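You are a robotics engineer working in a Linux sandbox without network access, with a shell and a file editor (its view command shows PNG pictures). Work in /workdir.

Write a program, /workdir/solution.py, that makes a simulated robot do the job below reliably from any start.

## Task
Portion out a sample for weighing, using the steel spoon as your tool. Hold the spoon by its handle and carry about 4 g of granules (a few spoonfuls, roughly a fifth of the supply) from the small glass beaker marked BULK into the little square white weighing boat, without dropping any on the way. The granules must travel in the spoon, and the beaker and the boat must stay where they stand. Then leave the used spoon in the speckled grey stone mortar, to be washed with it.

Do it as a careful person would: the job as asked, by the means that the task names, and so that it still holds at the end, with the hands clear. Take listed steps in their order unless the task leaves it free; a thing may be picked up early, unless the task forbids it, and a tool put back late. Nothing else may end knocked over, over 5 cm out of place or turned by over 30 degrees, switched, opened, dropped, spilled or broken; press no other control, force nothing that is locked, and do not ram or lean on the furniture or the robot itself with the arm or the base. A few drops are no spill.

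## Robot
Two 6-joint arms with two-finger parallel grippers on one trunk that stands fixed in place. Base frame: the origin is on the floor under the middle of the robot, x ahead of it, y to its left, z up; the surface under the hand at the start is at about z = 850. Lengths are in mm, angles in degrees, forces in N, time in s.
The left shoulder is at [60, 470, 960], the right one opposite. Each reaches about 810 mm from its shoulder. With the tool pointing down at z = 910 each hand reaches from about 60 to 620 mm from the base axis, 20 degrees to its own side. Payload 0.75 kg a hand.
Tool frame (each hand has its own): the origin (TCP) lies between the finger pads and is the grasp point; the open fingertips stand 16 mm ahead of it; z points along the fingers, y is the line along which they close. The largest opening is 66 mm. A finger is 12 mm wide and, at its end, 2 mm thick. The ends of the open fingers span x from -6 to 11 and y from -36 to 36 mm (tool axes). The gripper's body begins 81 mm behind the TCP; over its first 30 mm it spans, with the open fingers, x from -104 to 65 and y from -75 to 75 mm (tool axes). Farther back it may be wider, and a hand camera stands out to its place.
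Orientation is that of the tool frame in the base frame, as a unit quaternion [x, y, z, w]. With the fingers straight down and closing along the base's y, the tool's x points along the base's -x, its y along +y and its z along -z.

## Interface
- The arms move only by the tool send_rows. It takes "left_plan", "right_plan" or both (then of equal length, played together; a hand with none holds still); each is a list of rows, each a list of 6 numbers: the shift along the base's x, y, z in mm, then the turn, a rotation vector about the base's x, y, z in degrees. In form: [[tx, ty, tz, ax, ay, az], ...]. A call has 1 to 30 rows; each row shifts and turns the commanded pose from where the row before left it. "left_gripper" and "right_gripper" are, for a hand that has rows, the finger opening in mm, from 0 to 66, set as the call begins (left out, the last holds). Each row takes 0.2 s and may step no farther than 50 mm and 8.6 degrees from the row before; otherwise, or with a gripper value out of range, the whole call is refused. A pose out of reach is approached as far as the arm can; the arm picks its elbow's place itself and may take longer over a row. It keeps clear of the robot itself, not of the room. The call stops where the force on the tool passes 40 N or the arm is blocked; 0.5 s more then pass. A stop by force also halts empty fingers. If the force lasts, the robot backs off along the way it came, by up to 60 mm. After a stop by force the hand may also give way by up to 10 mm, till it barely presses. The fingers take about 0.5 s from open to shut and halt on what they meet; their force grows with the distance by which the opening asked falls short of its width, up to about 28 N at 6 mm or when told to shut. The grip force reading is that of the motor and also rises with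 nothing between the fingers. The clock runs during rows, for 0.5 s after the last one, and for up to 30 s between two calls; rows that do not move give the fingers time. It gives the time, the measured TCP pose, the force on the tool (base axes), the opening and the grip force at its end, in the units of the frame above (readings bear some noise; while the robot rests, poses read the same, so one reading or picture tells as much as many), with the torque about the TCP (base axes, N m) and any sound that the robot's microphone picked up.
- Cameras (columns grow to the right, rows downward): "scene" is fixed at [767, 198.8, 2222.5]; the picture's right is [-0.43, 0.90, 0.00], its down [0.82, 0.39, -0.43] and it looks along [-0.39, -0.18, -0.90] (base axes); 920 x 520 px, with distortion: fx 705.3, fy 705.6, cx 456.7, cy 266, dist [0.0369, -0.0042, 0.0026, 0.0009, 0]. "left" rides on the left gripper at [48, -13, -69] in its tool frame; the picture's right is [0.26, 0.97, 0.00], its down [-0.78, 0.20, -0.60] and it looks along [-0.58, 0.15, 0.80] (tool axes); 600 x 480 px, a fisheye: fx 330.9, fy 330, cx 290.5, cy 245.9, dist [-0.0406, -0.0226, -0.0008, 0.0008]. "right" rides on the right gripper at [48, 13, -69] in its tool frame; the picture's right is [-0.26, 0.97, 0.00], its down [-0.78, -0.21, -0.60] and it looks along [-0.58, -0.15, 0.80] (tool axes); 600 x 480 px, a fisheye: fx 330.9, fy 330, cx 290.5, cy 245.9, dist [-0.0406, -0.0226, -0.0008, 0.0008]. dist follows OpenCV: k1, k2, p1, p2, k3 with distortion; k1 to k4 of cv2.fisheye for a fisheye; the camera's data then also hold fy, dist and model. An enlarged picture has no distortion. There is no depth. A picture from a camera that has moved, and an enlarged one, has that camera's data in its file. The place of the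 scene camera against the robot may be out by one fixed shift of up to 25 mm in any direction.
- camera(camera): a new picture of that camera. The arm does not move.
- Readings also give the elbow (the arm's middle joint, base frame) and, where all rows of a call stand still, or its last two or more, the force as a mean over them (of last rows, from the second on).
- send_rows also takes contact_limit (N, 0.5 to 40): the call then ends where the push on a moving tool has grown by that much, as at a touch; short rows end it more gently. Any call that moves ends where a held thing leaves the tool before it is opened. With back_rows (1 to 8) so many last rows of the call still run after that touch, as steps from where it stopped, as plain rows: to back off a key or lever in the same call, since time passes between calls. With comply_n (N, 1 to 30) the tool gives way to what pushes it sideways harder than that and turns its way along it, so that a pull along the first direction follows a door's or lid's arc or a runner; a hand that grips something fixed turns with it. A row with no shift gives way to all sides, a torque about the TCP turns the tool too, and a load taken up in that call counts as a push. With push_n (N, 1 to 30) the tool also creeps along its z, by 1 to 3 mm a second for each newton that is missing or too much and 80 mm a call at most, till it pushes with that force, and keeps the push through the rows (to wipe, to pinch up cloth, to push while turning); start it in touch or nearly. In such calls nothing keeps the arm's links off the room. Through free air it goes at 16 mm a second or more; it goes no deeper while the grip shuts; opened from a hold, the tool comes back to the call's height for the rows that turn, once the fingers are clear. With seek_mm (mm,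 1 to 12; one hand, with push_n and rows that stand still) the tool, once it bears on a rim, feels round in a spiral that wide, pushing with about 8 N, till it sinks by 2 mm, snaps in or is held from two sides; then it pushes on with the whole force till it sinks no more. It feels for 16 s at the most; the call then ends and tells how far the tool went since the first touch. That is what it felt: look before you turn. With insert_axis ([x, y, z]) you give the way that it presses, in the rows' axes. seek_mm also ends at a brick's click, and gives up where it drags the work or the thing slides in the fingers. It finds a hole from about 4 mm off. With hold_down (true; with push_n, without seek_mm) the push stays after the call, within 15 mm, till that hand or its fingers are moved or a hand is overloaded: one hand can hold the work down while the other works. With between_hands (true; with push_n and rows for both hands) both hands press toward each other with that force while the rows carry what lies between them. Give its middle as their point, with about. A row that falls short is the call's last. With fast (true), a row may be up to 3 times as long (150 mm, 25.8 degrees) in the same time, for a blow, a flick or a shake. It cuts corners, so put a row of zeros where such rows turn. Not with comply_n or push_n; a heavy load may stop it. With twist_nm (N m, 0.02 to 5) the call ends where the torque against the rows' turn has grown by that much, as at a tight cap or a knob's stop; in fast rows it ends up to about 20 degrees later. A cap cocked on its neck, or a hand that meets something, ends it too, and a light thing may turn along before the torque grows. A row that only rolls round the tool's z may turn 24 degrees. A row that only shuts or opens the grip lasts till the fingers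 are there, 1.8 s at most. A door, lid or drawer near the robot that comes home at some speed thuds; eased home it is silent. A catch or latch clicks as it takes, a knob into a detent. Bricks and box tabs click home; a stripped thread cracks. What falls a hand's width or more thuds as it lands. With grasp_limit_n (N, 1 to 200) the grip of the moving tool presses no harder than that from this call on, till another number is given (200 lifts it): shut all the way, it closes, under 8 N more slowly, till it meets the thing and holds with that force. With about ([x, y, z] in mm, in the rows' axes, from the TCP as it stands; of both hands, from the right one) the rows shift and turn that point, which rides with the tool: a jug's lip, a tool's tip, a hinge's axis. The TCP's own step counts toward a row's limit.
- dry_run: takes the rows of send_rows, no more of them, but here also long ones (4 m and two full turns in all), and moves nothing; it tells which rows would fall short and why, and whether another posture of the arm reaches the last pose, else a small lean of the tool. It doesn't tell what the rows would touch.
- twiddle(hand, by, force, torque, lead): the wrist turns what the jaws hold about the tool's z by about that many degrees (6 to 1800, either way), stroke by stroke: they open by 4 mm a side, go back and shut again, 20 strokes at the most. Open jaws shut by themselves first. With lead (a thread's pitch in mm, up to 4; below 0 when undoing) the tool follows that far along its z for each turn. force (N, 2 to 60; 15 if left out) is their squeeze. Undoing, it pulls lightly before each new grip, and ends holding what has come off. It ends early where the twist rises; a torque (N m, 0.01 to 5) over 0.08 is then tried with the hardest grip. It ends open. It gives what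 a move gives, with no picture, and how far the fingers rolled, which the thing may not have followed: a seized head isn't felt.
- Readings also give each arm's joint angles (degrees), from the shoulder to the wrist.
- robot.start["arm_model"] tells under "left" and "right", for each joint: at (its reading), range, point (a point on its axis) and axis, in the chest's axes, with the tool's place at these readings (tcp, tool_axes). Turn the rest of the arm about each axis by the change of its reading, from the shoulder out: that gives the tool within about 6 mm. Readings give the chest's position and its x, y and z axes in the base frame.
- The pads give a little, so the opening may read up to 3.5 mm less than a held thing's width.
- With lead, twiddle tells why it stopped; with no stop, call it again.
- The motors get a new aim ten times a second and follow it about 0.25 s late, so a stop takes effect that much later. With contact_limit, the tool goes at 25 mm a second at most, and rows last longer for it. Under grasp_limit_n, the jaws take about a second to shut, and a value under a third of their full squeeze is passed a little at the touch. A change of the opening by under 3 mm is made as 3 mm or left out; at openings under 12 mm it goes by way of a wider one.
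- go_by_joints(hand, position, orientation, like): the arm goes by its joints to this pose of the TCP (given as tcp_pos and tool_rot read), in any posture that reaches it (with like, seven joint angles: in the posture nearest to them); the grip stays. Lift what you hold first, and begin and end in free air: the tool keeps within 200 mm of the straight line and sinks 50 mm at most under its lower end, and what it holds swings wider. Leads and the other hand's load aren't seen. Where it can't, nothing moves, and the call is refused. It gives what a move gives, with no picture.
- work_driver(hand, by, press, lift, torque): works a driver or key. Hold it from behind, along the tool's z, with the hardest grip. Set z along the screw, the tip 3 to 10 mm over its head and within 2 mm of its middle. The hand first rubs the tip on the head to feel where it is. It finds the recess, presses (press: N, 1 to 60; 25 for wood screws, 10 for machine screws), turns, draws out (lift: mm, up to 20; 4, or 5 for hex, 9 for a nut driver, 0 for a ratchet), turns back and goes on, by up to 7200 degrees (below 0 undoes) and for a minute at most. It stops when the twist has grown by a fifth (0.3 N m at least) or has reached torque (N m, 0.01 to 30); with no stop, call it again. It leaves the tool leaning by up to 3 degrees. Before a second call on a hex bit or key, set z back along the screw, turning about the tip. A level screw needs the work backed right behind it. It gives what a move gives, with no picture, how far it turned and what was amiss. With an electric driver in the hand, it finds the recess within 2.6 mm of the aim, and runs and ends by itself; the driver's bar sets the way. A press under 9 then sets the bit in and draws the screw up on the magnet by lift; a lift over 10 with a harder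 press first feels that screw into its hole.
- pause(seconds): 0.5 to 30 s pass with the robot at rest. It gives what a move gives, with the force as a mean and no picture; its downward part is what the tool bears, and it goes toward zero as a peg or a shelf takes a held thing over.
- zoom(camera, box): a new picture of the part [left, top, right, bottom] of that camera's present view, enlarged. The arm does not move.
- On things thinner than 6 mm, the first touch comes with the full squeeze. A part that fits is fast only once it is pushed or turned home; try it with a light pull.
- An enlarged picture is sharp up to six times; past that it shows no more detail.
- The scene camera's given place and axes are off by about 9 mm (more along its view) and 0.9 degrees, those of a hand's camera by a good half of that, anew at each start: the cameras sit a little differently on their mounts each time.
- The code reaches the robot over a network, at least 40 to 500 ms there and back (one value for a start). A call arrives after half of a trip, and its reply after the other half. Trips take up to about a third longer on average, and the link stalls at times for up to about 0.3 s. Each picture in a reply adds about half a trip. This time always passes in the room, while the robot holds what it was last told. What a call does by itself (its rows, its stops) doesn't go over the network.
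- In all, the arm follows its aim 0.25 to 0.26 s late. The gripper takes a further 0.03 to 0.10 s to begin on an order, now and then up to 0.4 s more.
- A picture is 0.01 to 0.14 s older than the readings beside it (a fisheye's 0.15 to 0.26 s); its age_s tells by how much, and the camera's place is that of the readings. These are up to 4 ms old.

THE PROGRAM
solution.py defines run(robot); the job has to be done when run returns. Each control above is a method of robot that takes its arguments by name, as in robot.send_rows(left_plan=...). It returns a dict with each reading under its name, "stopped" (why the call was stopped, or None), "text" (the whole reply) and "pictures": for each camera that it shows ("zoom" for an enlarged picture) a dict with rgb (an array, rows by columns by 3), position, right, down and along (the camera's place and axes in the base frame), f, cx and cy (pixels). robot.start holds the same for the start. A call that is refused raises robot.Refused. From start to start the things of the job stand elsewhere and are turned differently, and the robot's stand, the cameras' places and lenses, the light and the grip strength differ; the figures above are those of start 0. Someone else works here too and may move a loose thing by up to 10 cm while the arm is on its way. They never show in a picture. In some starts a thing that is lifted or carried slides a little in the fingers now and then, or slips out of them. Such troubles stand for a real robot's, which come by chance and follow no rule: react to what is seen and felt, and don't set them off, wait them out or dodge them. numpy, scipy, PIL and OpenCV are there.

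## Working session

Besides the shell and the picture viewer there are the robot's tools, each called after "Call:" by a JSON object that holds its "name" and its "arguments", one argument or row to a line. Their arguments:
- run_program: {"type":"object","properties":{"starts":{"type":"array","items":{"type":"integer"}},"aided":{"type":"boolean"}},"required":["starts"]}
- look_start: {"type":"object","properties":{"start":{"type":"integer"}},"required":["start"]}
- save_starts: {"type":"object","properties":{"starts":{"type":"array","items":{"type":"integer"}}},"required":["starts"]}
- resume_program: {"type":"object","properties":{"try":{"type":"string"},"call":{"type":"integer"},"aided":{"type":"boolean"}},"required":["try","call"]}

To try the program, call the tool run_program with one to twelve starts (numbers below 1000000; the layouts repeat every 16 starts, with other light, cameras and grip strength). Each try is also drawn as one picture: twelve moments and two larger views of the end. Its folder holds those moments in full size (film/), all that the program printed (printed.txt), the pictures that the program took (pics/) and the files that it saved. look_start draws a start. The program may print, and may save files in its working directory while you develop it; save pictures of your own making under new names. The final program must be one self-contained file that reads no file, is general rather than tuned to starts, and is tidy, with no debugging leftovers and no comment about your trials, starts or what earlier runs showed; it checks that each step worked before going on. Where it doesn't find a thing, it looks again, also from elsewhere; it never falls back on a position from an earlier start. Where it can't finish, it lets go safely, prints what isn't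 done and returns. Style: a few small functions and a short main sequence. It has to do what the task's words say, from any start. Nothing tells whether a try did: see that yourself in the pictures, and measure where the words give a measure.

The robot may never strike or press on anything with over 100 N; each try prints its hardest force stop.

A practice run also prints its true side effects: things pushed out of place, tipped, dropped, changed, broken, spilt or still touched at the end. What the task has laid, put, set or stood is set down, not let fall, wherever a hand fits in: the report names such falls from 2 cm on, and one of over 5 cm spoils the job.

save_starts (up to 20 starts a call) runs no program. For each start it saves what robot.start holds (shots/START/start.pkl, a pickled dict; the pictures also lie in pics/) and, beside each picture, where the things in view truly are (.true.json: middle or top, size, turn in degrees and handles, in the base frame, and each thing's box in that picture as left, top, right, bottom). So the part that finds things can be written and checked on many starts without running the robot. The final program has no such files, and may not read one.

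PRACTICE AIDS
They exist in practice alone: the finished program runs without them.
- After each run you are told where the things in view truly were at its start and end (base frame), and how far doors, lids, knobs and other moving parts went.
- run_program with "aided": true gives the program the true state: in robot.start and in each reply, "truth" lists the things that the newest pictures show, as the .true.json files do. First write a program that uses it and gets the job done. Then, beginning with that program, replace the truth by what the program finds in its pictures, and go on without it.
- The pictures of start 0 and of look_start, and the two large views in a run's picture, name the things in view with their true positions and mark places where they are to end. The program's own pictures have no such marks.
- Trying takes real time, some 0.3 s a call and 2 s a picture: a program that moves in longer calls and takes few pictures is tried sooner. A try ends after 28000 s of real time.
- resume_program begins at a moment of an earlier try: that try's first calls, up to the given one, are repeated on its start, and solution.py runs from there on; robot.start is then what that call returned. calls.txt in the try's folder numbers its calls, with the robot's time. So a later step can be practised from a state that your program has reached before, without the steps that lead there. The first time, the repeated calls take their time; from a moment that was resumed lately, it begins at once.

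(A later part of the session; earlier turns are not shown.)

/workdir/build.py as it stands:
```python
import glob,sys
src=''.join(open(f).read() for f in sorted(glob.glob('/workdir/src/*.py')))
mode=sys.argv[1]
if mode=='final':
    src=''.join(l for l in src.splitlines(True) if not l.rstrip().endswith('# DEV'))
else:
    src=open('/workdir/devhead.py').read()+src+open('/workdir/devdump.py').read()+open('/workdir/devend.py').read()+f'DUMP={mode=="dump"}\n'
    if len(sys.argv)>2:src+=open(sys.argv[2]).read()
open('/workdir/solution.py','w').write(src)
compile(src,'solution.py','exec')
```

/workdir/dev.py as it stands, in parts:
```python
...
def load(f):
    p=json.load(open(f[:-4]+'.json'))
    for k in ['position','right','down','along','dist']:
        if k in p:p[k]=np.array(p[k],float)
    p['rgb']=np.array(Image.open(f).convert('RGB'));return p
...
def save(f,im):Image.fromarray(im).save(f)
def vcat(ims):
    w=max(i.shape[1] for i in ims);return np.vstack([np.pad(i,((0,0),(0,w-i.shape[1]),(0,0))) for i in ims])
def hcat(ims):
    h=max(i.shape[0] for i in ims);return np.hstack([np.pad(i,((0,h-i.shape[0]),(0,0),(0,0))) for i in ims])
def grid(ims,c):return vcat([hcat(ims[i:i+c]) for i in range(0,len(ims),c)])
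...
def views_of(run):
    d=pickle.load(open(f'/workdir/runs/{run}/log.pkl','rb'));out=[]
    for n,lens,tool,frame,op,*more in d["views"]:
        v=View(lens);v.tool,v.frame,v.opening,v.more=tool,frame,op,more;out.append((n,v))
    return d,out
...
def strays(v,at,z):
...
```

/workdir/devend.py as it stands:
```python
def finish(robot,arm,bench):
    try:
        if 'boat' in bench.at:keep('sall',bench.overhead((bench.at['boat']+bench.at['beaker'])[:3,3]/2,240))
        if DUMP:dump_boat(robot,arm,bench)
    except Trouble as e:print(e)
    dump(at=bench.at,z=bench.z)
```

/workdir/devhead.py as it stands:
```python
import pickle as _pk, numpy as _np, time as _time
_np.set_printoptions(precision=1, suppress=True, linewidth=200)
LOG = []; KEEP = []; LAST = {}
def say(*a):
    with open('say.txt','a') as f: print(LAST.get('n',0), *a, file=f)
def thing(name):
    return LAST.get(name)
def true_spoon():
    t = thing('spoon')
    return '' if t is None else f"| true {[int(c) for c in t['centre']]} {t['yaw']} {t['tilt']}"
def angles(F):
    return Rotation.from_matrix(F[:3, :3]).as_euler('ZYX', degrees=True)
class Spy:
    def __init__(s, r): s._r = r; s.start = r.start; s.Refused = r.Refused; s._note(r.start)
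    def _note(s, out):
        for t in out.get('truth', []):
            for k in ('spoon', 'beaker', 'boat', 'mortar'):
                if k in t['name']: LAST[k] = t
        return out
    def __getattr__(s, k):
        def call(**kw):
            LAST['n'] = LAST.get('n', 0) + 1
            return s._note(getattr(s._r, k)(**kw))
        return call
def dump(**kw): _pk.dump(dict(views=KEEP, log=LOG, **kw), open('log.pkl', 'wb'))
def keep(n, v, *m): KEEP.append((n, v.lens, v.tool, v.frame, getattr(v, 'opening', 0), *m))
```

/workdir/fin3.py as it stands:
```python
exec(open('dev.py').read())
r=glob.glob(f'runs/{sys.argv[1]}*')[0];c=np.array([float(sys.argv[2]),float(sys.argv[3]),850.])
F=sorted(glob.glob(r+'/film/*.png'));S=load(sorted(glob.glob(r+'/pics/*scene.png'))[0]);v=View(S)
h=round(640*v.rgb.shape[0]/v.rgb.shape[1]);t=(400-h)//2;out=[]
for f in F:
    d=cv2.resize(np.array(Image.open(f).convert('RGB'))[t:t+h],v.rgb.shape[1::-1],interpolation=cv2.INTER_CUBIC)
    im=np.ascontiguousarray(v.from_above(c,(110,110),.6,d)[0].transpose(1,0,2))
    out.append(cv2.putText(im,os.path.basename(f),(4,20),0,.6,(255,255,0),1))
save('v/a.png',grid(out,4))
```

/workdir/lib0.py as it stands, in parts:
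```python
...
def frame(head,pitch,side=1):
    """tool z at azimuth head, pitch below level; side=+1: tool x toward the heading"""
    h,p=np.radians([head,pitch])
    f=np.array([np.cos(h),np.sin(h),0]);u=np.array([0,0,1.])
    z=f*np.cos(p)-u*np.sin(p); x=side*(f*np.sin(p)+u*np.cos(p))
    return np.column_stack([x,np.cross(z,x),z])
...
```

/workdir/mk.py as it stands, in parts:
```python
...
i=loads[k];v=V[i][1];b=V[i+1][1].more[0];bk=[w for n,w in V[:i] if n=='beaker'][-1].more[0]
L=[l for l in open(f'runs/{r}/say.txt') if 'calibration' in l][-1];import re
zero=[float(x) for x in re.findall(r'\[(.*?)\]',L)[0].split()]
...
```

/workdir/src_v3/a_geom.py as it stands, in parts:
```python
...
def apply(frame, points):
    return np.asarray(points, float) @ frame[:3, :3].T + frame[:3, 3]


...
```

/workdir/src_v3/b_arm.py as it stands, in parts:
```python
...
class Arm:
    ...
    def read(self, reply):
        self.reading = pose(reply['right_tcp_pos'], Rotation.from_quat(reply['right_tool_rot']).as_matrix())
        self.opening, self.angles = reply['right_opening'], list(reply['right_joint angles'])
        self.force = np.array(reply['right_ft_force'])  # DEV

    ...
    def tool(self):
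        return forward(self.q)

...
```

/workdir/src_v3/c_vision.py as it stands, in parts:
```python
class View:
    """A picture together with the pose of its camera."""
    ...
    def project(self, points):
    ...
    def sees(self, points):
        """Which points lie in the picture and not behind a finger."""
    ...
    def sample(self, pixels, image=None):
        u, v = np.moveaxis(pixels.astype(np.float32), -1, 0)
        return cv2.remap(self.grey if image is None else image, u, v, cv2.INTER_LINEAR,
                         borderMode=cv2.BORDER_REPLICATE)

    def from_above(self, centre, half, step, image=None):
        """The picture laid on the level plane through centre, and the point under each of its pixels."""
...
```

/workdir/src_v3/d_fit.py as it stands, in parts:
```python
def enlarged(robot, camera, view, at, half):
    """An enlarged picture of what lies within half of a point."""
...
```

Call:
{"name": "run_program", "arguments": {
  "starts": [218,105,208,211,146,130],
  "aided": true
}}

```text
start 218: the program ran to its end; ended at 830 s after 382 calls; force stops 0; side effects: scoop is still touched; picture: runs/074_start218/film.png
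truly, at the start (base frame, mm): sampling spoon middle [373.0, -271.0, 857.0], turned 117.0 degrees; beaker middle [320.0, -94.0, 886.0], turned 47.0 degrees; weighing boat middle [420.0, -50.0, 858.0], turned -59.0 degrees; mortar middle [440.0, 225.0, 895.0], turned -55.0 degrees
truly, at the end (base frame, mm): sampling spoon middle [235.0, -539.0, 1105.0], turned 158.0 degrees; beaker middle [309.0, -75.0, 886.0], turned 47.0 degrees; weighing boat middle [420.0, -50.0, 858.0], turned -59.0 degrees; mortar middle [440.0, 225.0, 895.0], turned -55.0 degrees; bench towel middle [371.0, 748.0, 851.0], its own corners [[250.0, 899.0, 852.0], [258.0, 601.0, 852.0], [482.0, 602.0, 851.0], [473.0, 899.0, 851.0]], 100% lying open; granulate jar cap middle [548.0, -450.0, 927.0], turned -96.0 degrees; blister pouch middle [578.0, 570.0, 854.0], turned -96.0 degrees; granulate jar middle [548.0, -450.0, 891.0], turned -96.0 degrees; blister pouch middle [578.0, 680.0, 854.0], turned -91.0 degrees; release card middle [518.0, -670.0, 851.0], turned -86.0 degrees

start 105: the program ran to its end; ended at 1045 s after 445 calls; force stops 0; side effects: scoop is still touched; picture: runs/074_start105/film.png
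truly, at the start (base frame, mm): sampling spoon middle [476.0, -339.0, 857.0], turned 146.0 degrees; beaker middle [440.0, -68.0, 886.0], turned -62.0 degrees; weighing boat middle [284.0, -41.0, 858.0], turned 152.0 degrees; mortar middle [325.0, 215.0, 895.0], turned -122.0 degrees; granulate jar cap middle [548.0, -450.0, 927.0], turned -96.0 degrees; granulate jar middle [548.0, -450.0, 891.0], turned -96.0 degrees
truly, at the end (base frame, mm): sampling spoon middle [236.0, -552.0, 1109.0], turned 155.0 degrees; beaker middle [417.0, -53.0, 886.0], turned -62.0 degrees; weighing boat middle [284.0, -41.0, 858.0], turned 151.0 degrees; mortar middle [325.0, 215.0, 895.0], turned -122.0 degrees; bench towel middle [371.0, 748.0, 851.0], its own corners [[250.0, 899.0, 852.0], [258.0, 601.0, 852.0], [482.0, 602.0, 851.0], [473.0, 899.0, 851.0]], 100% lying open; granulate jar cap middle [548.0, -450.0, 927.0], turned -96.0 degrees; blister pouch middle [578.0, 570.0, 854.0], turned -96.0 degrees; blister pouch middle [578.0, 680.0, 854.0], turned -91.0 degrees; release card middle [518.0, -670.0, 851.0], turned -86.0 degrees; granulate jar middle [548.0, -450.0, 891.0], turned -96.0 degrees; blister pouch middle [578.0, 790.0, 854.0], turned -86.0 degrees

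start 208: the program ran to its end; ended at 857 s after 373 calls; force stops 0; side effects: scoop is still touched; picture: runs/074_start208/film.png
truly, at the start (base frame, mm): sampling spoon middle [358.0, -390.0, 857.0], turned 176.0 degrees; beaker middle [429.0, -215.0, 886.0], turned -27.0 degrees; weighing boat middle [374.0, -35.0, 858.0], turned 178.0 degrees; mortar middle [368.0, 181.0, 895.0], turned -114.0 degrees; blister pouch middle [579.0, 520.0, 854.0], turned -96.0 degrees; bench towel middle [371.0, 698.0, 851.0], its own corners [[250.0, 849.0, 852.0], [259.0, 551.0, 852.0], [482.0, 552.0, 851.0], [474.0, 848.0, 851.0]], 100% lying open; blister pouch middle [579.0, 630.0, 854.0], turned -91.0 degrees; granulate jar cap middle [548.0, -500.0, 927.0], turned -96.0 degrees; granulate jar middle [548.0, -500.0, 891.0], turned -96.0 degrees; blister pouch middle [579.0, 740.0, 854.0], turned -86.0 degrees
truly, at the end (base frame, mm): sampling spoon middle [237.0, -566.0, 1106.0], turned 153.0 degrees; beaker middle [414.0, -200.0, 886.0], turned -32.0 degrees; weighing boat middle [374.0, -35.0, 858.0], turned 178.0 degrees; mortar middle [368.0, 181.0, 895.0], turned -114.0 degrees; bench towel middle [371.0, 698.0, 851.0], its own corners [[250.0, 849.0, 852.0], [259.0, 551.0, 852.0], [482.0, 552.0, 851.0], [474.0, 848.0, 851.0]], 100% lying open; granulate jar cap middle [548.0, -500.0, 927.0], turned -96.0 degrees; blister pouch middle [579.0, 520.0, 854.0], turned -96.0 degrees; blister pouch middle [579.0, 630.0, 854.0], turned -91.0 degrees; granulate jar middle [548.0, -500.0, 891.0], turned -96.0 degrees; release card middle [518.0, -720.0, 851.0], turned -86.0 degrees; blister pouch middle [579.0, 740.0, 854.0], turned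 -86.0 degrees
truly, parts that move: prep bench fourth drawer slides from 0 (shut) to 380 (open) mm: 0 at the start, 0 to 0 on the way, 0 at the end; prep bench third top drawer slides from 0 (shut) to 380 (open) mm: 0 at the start, 0 to 0 on the way, 0 at the end

start 211: the program ran to its end; ended at 805 s after 378 calls; force stops 0; side effects: scoop is still touched; picture: runs/074_start211/film.png
truly, at the start (base frame, mm): sampling spoon middle [282.0, -270.0, 857.0], turned 113.0 degrees; beaker middle [294.0, -87.0, 886.0], turned -141.0 degrees; weighing boat middle [404.0, 27.0, 858.0], turned -18.0 degrees; mortar middle [413.0, 256.0, 895.0], turned -80.0 degrees; granulate jar cap middle [548.0, -350.0, 927.0], turned -96.0 degrees; granulate jar middle [548.0, -350.0, 891.0], turned -96.0 degrees
truly, at the end (base frame, mm): sampling spoon middle [240.0, -555.0, 1106.0], turned 156.0 degrees; beaker middle [286.0, -80.0, 886.0], turned -147.0 degrees; weighing boat middle [404.0, 27.0, 858.0], turned -18.0 degrees; mortar middle [413.0, 256.0, 895.0], turned -80.0 degrees; marker pen middle [418.0, -770.0, 859.0], turned -60.0 degrees; release card middle [518.0, -570.0, 851.0], turned -86.0 degrees; blister pouch middle [579.0, 670.0, 854.0], turned -96.0 degrees; bench towel middle [371.0, 848.0, 851.0], its own corners [[250.0, 999.0, 852.0], [259.0, 701.0, 852.0], [482.0, 702.0, 851.0], [474.0, 998.0, 851.0]], 100% lying open; granulate jar cap middle [548.0, -350.0, 927.0], turned -96.0 degrees; granulate jar middle [548.0, -350.0, 891.0], turned -96.0 degrees; blister pouch middle [579.0, 780.0, 854.0], turned -91.0 degrees

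start 146: the program ran to its end; ended at 899 s after 383 calls; force stops 0; side effects: scoop is still touched; picture: runs/074_start146/film.png
truly, at the start (base frame, mm): sampling spoon middle [407.0, -250.0, 857.0], turned -123.0 degrees; beaker middle [244.0, -156.0, 886.0], turned -32.0 degrees; weighing boat middle [387.0, -2.0, 858.0], turned 160.0 degrees; mortar middle [267.0, 246.0, 895.0], turned -171.0 degrees; granulate jar cap middle [498.0, -450.0, 927.0], turned -96.0 degrees; granulate jar middle [498.0, -450.0, 891.0], turned -96.0 degrees
truly, at the end (base frame, mm): sampling spoon middle [239.0, -551.0, 1103.0], turned 156.0 degrees; beaker middle [234.0, -138.0, 886.0], turned -32.0 degrees; weighing boat middle [387.0, -2.0, 858.0], turned 160.0 degrees; mortar middle [267.0, 246.0, 895.0], turned -171.0 degrees; granulate jar cap middle [498.0, -450.0, 927.0], turned -96.0 degrees; bench towel middle [321.0, 748.0, 851.0], its own corners [[200.0, 899.0, 852.0], [208.0, 601.0, 852.0], [432.0, 602.0, 851.0], [423.0, 899.0, 851.0]], 100% lying open; blister pouch middle [528.0, 570.0, 854.0], turned -96.0 degrees; granulate jar middle [498.0, -450.0, 891.0], turned -96.0 degrees; release card middle [468.0, -670.0, 851.0], turned -86.0 degrees; blister pouch middle [528.0, 680.0, 854.0], turned -91.0 degrees; blister pouch middle [528.0, 790.0, 854.0], turned -86.0 degrees; marker pen middle [368.0, -870.0, 859.0], turned -60.0 degrees; rubber stamp middle [618.0, -620.0, 889.0], turned -90.0 degrees
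truly, parts that move: prep bench fourth drawer slides from 0 (shut) to 380 (open) mm: 0 at the start, 0 to 0 on the way, 0 at the end

start 130: the program ran to its end; ended at 817 s after 382 calls; force stops 0; side effects: scoop is still touched; picture: runs/074_start130/film.png
truly, at the start (base frame, mm): sampling spoon middle [407.0, -250.0, 857.0], turned -123.0 degrees; beaker middle [244.0, -156.0, 886.0], turned -32.0 degrees; weighing boat middle [387.0, -2.0, 858.0], turned 160.0 degrees; mortar middle [267.0, 246.0, 895.0], turned -171.0 degrees; granulate jar cap middle [498.0, -450.0, 927.0], turned -96.0 degrees; granulate jar middle [498.0, -450.0, 891.0], turned -96.0 degrees
truly, at the end (base frame, mm): sampling spoon middle [234.0, -550.0, 1106.0], turned 156.0 degrees; beaker middle [233.0, -132.0, 886.0], turned -32.0 degrees; weighing boat middle [387.0, -2.0, 858.0], turned 160.0 degrees; mortar middle [267.0, 246.0, 895.0], turned -171.0 degrees; bench towel middle [321.0, 748.0, 851.0], its own corners [[200.0, 899.0, 852.0], [208.0, 601.0, 852.0], [432.0, 602.0, 851.0], [423.0, 899.0, 851.0]], 100% lying open; granulate jar cap middle [498.0, -450.0, 927.0], turned -96.0 degrees; blister pouch middle [528.0, 570.0, 854.0], turned -96.0 degrees; granulate jar middle [498.0, -450.0, 891.0], turned -96.0 degrees; blister pouch middle [528.0, 680.0, 854.0], turned -91.0 degrees; release card middle [468.0, -670.0, 851.0], turned -86.0 degrees; blister pouch middle [528.0, 790.0, 854.0], turned -86.0 degrees
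truly, parts that move: prep bench fourth drawer slides from 0 (shut) to 380 (open) mm: 0 at the start, 0 to 0 on the way, 0 at the end
```

```bash
cd /workdir && cat > t22.py <<'E'
exec(open('dev.py').read())
runs=sorted(glob.glob(f'runs/{sys.argv[1]}_*'));G={}
x,y=np.meshgrid(np.arange(-22,22,.33),np.arange(10,-42,-.33))
for r in runs:
    d,V=views_of(r[5:]);k=0
    print(r,[p.round() for n,v in V if n=='sall' for p in strays(v,d['at'],d['z'])],' '.join(l.split()[2]+l.split()[3] for l in open(r+'/say.txt') if 'pushed' in l))
    for n,v in V:
        if n[:3] in('rim','aft'):
            k+=n[:3]=='rim'
            im=v.sample(v.project(apply(v.tool@v.more[0],np.stack([y,-x,0*x],-1))),v.rgb)
            G.setdefault(n,[]).append(cv2.putText(im,f'{r.split("start")[1]}#{k}',(1,im.shape[0]-3),0,.4,(255,255,0)))
for n,ims in G.items():save(f'v/{n}.png',grid(ims,12))
E
python t22.py 074
```

```text
runs/074_start105 [] 0.7A 1.2B 1.9A 1.4B 2.6B 0.6A 0.5B 1.6A 1.9A -0.2B 1.6A 0.7B 2.1B 2.8A 2.1B 4.9A
runs/074_start130 [array([369.,  25., 849.])] 3.3A 1.8B 1.0A 1.5B 2.1B 1.8A 1.6B 3.4A 2.1A 1.6B 1.0A 1.8B 0.3B 0.6A 2.7B 0.6A
runs/074_start146 [array([367.,  26., 849.])] 2.1A 1.6B 1.8A 0.3B 1.4B 2.0A 1.8B 1.0A 1.8A 1.2B 1.2A 1.9B 1.2B 1.0A 1.3B -0.0A
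runs/074_start208 [array([ 366., -224.,  851.]), array([ 363., -214.,  851.])] -0.7A 0.2B -0.4A -0.2B 3.8B 1.6A 1.5B -0.9A 3.2A 2.2B 1.0A 0.7B 1.2B 1.8A 2.3B 1.5A
runs/074_start211 [] -0.6A 0.1B 0.3A 0.4B 0.9B 0.2A 1.1B 0.1A 1.6A -0.5B 0.0A 0.6B 1.8B 1.9A -0.7B -0.6A
runs/074_start218 [array([ 376., -199.,  850.]), array([311., -40., 850.]), array([266., -25., 850.]), array([271., -10., 850.]), array([295.,  49., 850.]), array([473., 144., 850.]), array([380., 218., 850.])] 2.6A 1.8B 0.2A 2.9B 2.8B 0.5A 1.7B 1.4A 1.5A 0.7B 0.9A 1.5B 0.8B 1.4A 0.5B 0.6A
```

View /workdir/v/rimA.png

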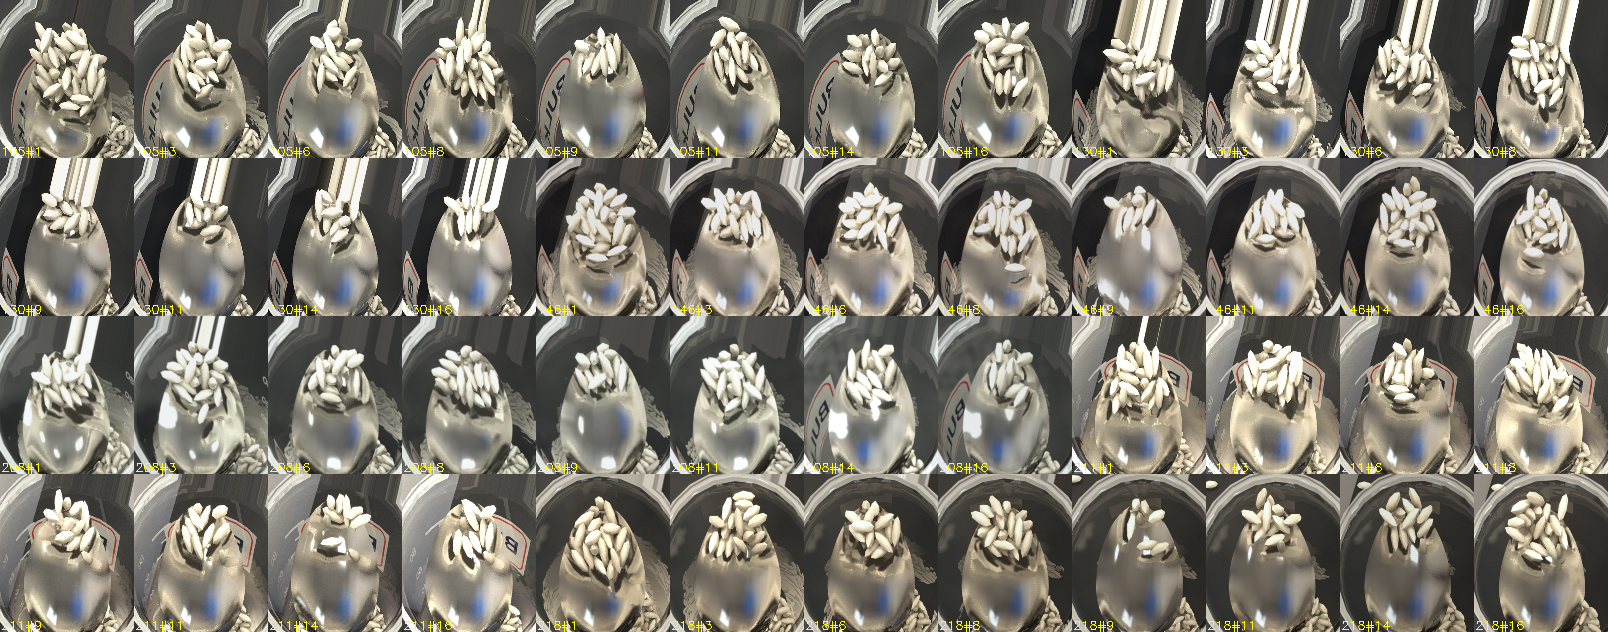

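View /workdir/v/rimB.png

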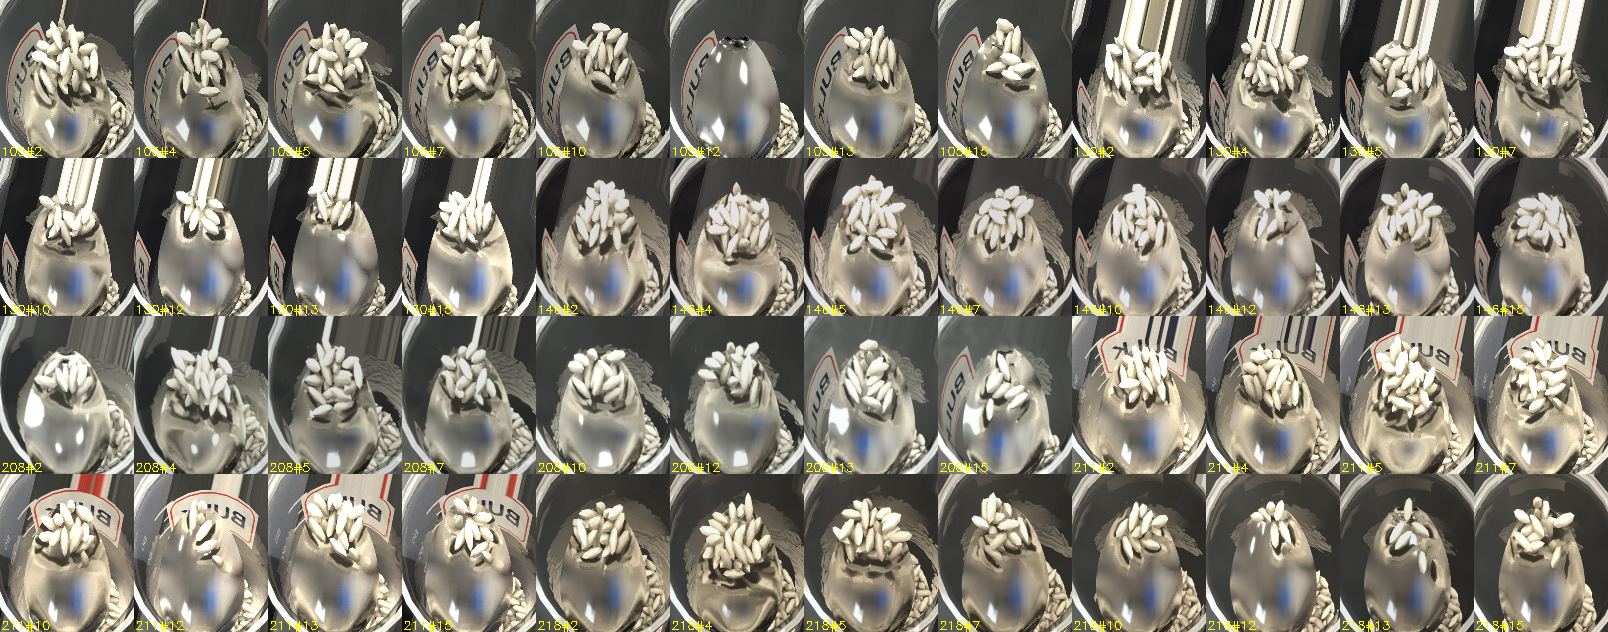

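```bash
cd /workdir && python - <<'E'
exec(open('dev.py').read())
out=[]
for s in (218,208,130):
    d,V=views_of(f'074_start{s}');v=[v for n,v in V if n=='sall'][0]
    c=np.r_[(d['at']['boat']+d['at']['beaker'])[:2,3]/2,850]
    out.append(np.ascontiguousarray(v.from_above(c,(150,280),.7,v.rgb)[0].transpose(1,0,2)))
d,V=views_of('074_start218');k=0;ims=[]
for n,v in V:
    k+=n[:3]=='rim'
    if 6<=k<=16 and n[:3] in('rim','aft'):ims.append(cv2.putText(cv2.resize(v.rgb,(200,200),interpolation=cv2.INTER_AREA),f'{k}{n}',(2,14),0,.5,(255,255,0)))
save('v/a.png',vcat([grid(out[:2],2),grid(ims,8)]))
E
```

```text
(no output)
```

View /workdir/v/a.png

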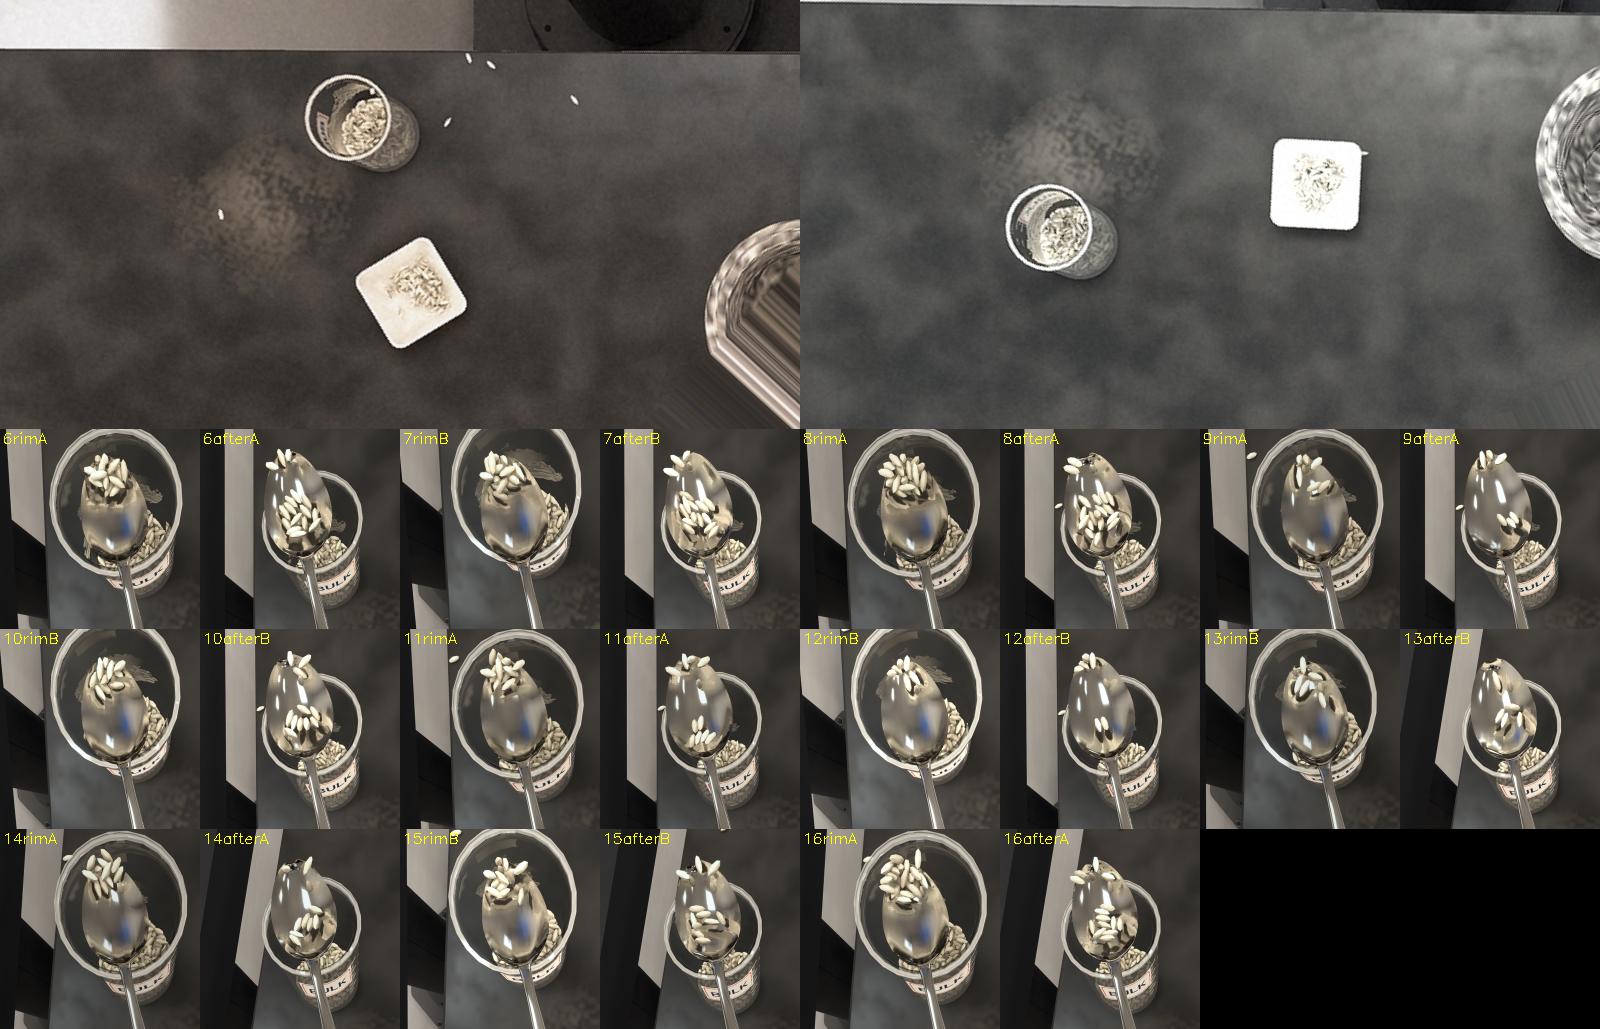

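```bash
cd /workdir && python - <<'E'
exec(open('dev.py').read())
rows=[]
x,y=np.meshgrid(np.arange(-15,15,.3),np.arange(8,-19,-.3))
for s in (218,208,130,146,105,211):
    d,V=views_of(f'074_start{s}');k=0;ims=[]
    for n,v in V:
        if n[:3]=='aft':
            k+=1
            im=v.sample(v.project(apply(v.tool@v.more[0],np.stack([y,-x,0*x],-1))),v.rgb)
            ims.append(cv2.putText(im,f'{s}#{k}{n[-1]}',(1,im.shape[0]-3),0,.4,(255,255,0)))
    rows+=ims
save('v/a.png',cv2.resize(grid(rows,8),None,fx=1.5,fy=1.5,interpolation=cv2.INTER_CUBIC))
E
```

```text
(no output)
```

View /workdir/v/a.png

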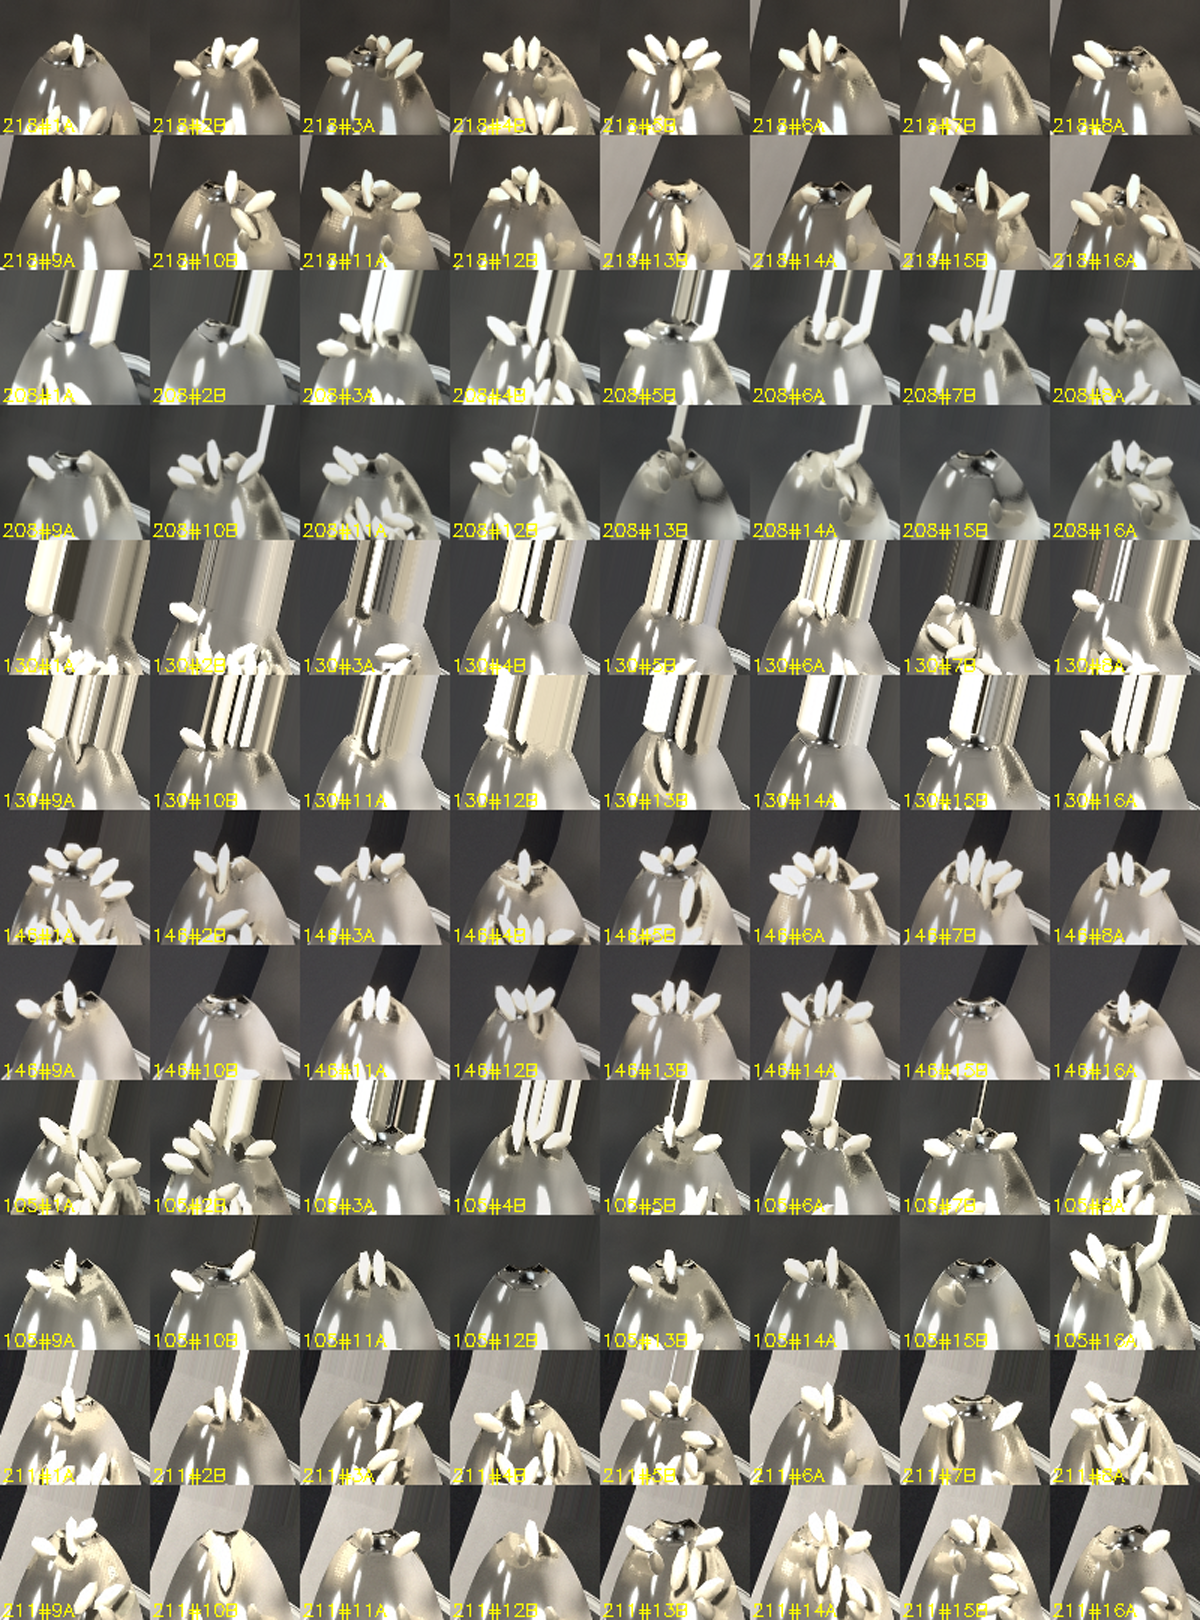

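```bash
cd /workdir && cat > t23.py <<'E'
exec(open('dev.py').read())
def when(run,pts):
    r='runs/'+run;F=sorted(glob.glob(r+'/pics/*.png'));Vs=[(os.path.basename(f)[:-4],View(load(f))) for f in F]
    d,V=views_of(run)
    for p in pts:
        p=np.array([*p,d['z']+1.]);s=''
        k=0
        for n,v in V:
            k+=n[:3]=='rim'
            if k and (p-v.frame[:3,3])@v.frame[:3,2]>0 and v.sees(p[None])[0]:
                im=v.from_above(p,7,.5)[0];bg=np.median(im)
                s+=f' {k}{n[:3]}:'+('Y' if (im>bg*1.6+30).sum()>20 and bg<110 else '?' if bg>=110 else '-')
        print(p,s)
when('074_start218',[(376,-199),(311,-40),(266,-25),(271,-10),(295,49),(473,144),(380,218)])
out=[]
for s,p in ((130,(369,25)),(146,(367,26)),(218,(473,144)),(218,(380,218)),(208,(352,-2))):
    d,V=views_of(f'074_start{s}');v=[v for n,v in V if n=='sall'][0]
    out.append(v.from_above(np.array([*p,850.]),45,.35,v.rgb)[0])
save('v/a.png',hcat(out))
E
python t23.py; python fin3.py 074_start218 320 -60; cp v/a.png v/b.png; python t23.py >/dev/null
```

```text
[ 376.   -199.    850.33]  16sal:Y
[311.   -40.   850.33]  1rim:? 1aft:? 1hel:- 2aft:? 2hel:- 3rim:? 3aft:? 4rim:Y 4aft:? 5rim:Y 5aft:? 5hel:- 6rim:? 6aft:? 7rim:Y 7aft:? 8rim:? 8aft:? 8hel:- 9rim:? 9aft:? 10rim:Y 10aft:? 11rim:? 11aft:Y 11hel:- 12rim:? 12aft:Y 13rim:? 13aft:? 14rim:? 14aft:? 15rim:? 15aft:? 16rim:? 16aft:Y 16sal:Y
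[266.   -25.   850.33]  1rim:Y 1aft:Y 2aft:Y 3rim:Y 3aft:Y 4aft:Y 5aft:Y 6rim:Y 6aft:Y 7aft:Y 8rim:Y 8aft:Y 9rim:Y 9aft:Y 10aft:Y 11rim:Y 11aft:Y 12rim:Y 12aft:? 13rim:Y 13aft:? 14rim:? 14aft:Y 15rim:Y 15aft:? 16rim:? 16aft:Y 16sal:Y
[271.   -10.   850.33]  1aft:- 2aft:- 3aft:- 4aft:- 5aft:- 6aft:- 7aft:- 8rim:- 8aft:- 8hel:- 9rim:- 9aft:- 10aft:- 11rim:- 11aft:- 11hel:- 12aft:- 13aft:Y 14rim:Y 14aft:Y 15aft:Y 16rim:Y 16aft:Y 16sal:Y
[295.    49.   850.33]  1hel:- 2hel:- 5hel:- 8hel:- 11hel:- 15aft:Y 16aft:- 16sal:Y
[473.   144.   850.33] 
[380.   218.   850.33]  16sal:Y
```

View /workdir/v/b.png

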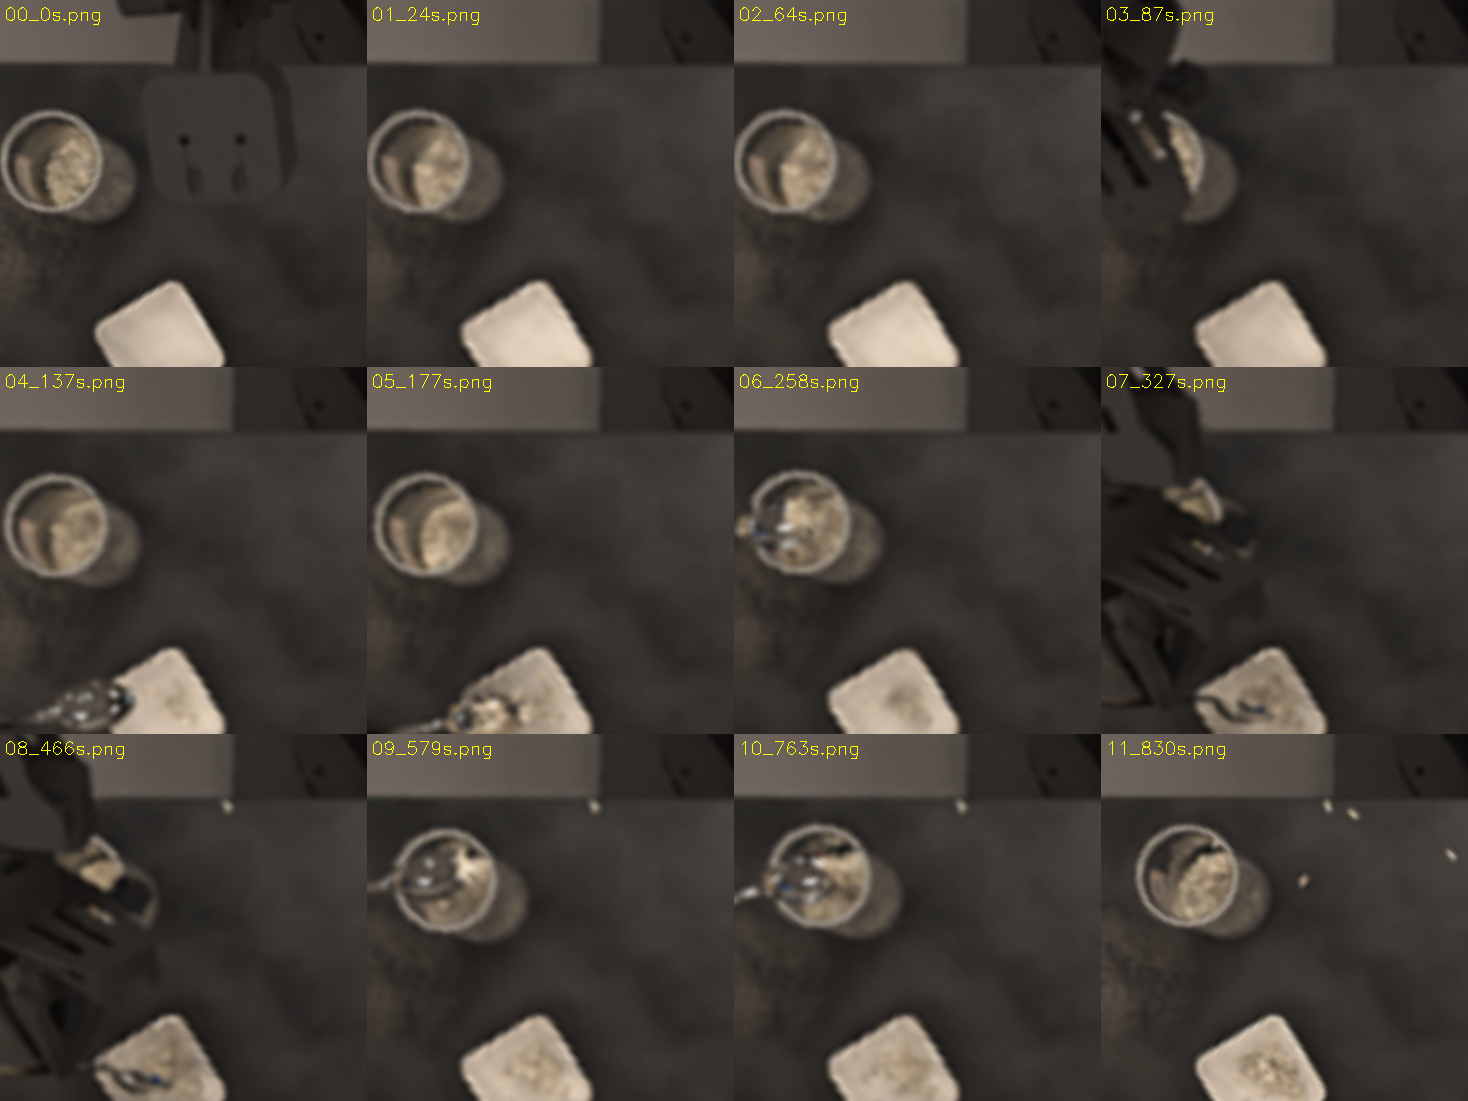

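View /workdir/v/a.png

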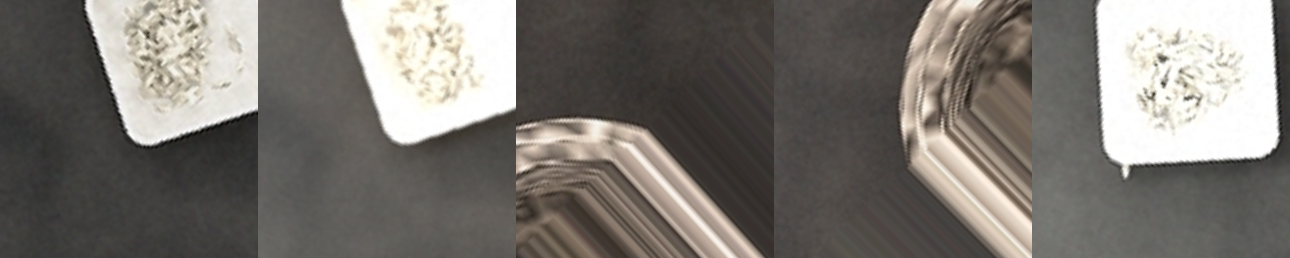

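```bash
cd /workdir && awk '$2>735' runs/074_start218/calls.txt | tr '\n' ';'; python - <<'E'
exec(open('dev.py').read())
F=sorted(glob.glob('runs/074_start218/pics/*.png'))[-10:];out=[]
for f in F:
    p=load(f);v=View(p);im=p['rgb'].copy()
    for g in [(311,-40),(266,-25),(271,-10),(295,49)]:
        u=v.project(np.array([*g,851.]));cv2.circle(im,tuple(int(a) for a in u),18,(255,0,0),1)
    out.append(cv2.putText(cv2.resize(im,(330,330),interpolation=cv2.INTER_AREA),os.path.basename(f),(2,14),0,.5,(255,255,0)))
save('v/a.png',grid(out,5))
E
```

```text
340 741.3 s send_rows;341 744.3 s send_rows;342 746.0 s send_rows;343 746.1 s zoom;344 750.3 s send_rows;345 751.1 s send_rows;346 752.0 s send_rows;347 752.8 s send_rows;348 752.9 s zoom;349 755.5 s send_rows;350 757.2 s send_rows;351 758.4 s send_rows;352 760.5 s send_rows;353 763.2 s send_rows;354 763.3 s zoom;355 765.4 s send_rows;356 768.5 s send_rows;357 774.9 s send_rows;358 775.1 s zoom;359 781.9 s send_rows;360 784.9 s send_rows;361 786.5 s send_rows;362 786.7 s zoom;363 790.8 s send_rows;364 791.7 s send_rows;365 792.5 s send_rows;366 793.4 s send_rows;367 794.2 s send_rows;368 794.3 s zoom;369 796.9 s send_rows;370 798.7 s send_rows;371 800.1 s send_rows;372 802.1 s send_rows;373 804.6 s send_rows;374 804.7 s zoom;375 806.0 s send_rows;376 809.0 s send_rows;377 815.5 s send_rows;378 815.6 s zoom;379 822.4 s send_rows;380 825.4 s send_rows;381 829.7 s send_rows;382 829.8 s zoom;
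```

View /workdir/v/a.png

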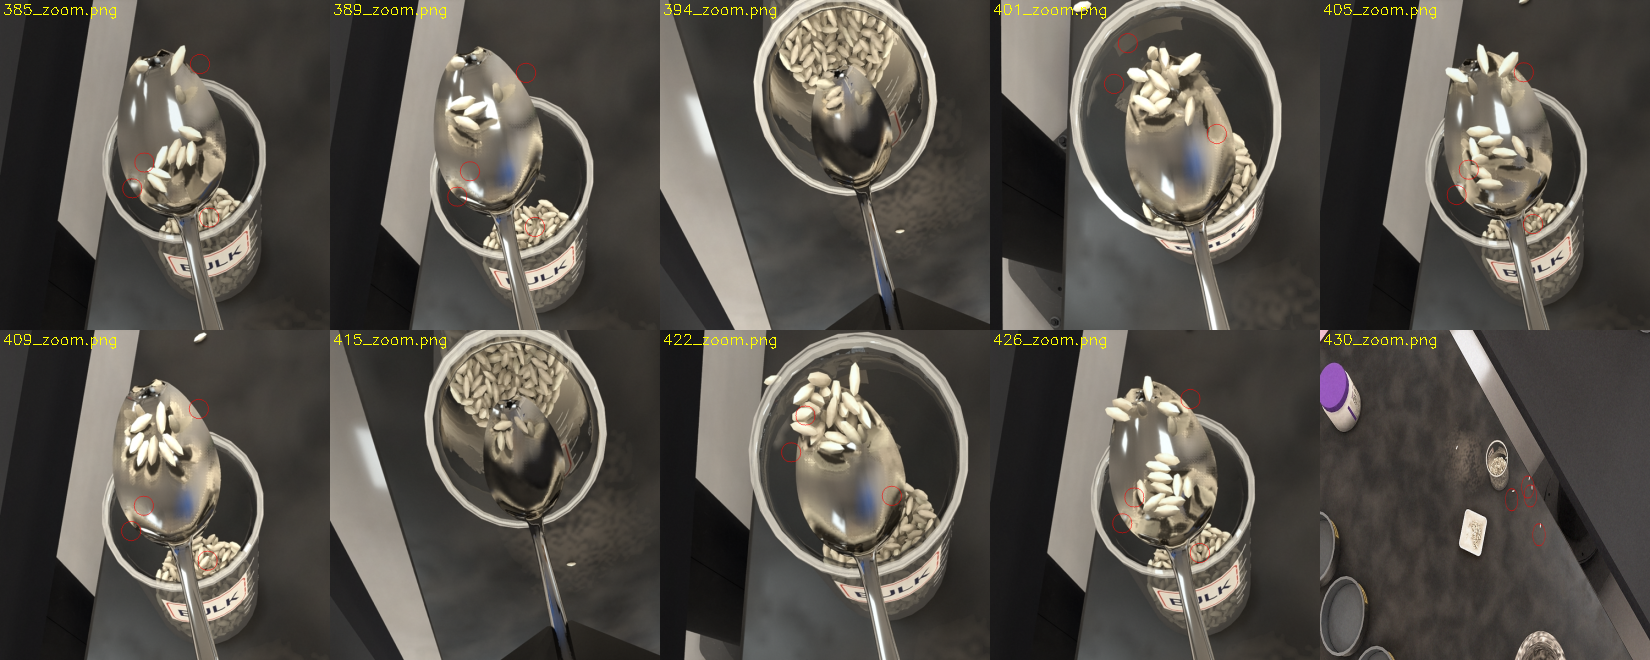

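```bash
cd /workdir && cat > exp16.py <<'E'
def run(robot):
    v=View(robot.camera(camera='scene')['pictures']['scene'])
    enlarged(robot,'scene',v,np.array([310.,-40,850]),130)
    robot.zoom(camera='right',box=[130,20,430,320])
E
python build.py dev exp16.py
```

```text
(no output)
```

Call:
{"name": "resume_program", "arguments": {
  "try": "073_start218",
  "call": 149,
  "aided": true
}}

```text
start 218: the program ran to its end; ended at 313 s after 3 calls; force stops 0; side effects: scoop is still touched; picture: runs/075_start218/film.png
truly, at the start (base frame, mm): sampling spoon middle [373.0, -271.0, 857.0], turned 117.0 degrees; beaker middle [320.0, -94.0, 886.0], turned 47.0 degrees; weighing boat middle [420.0, -50.0, 858.0], turned -59.0 degrees; mortar middle [440.0, 225.0, 895.0], turned -55.0 degrees
truly, at the end (base frame, mm): sampling spoon middle [327.0, -140.0, 929.0], turned 102.0 degrees; beaker middle [317.0, -89.0, 886.0], turned 45.0 degrees; weighing boat middle [420.0, -50.0, 858.0], turned -59.0 degrees; mortar middle [440.0, 225.0, 895.0], turned -55.0 degrees; bench towel middle [371.0, 748.0, 851.0], its own corners [[250.0, 899.0, 852.0], [258.0, 601.0, 852.0], [482.0, 602.0, 851.0], [473.0, 899.0, 851.0]], 100% lying open; granulate jar cap middle [548.0, -450.0, 927.0], turned -96.0 degrees; granulate jar middle [548.0, -450.0, 891.0], turned -96.0 degrees; blister pouch middle [578.0, 570.0, 854.0], turned -96.0 degrees; blister pouch middle [578.0, 680.0, 854.0], turned -91.0 degrees; test sieve middle [728.0, -173.0, 867.0], turned -90.0 degrees; test sieve middle [728.0, -43.0, 867.0], turned -90.0 degrees; test sieve middle [728.0, -303.0, 867.0], turned -90.0 degrees
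```

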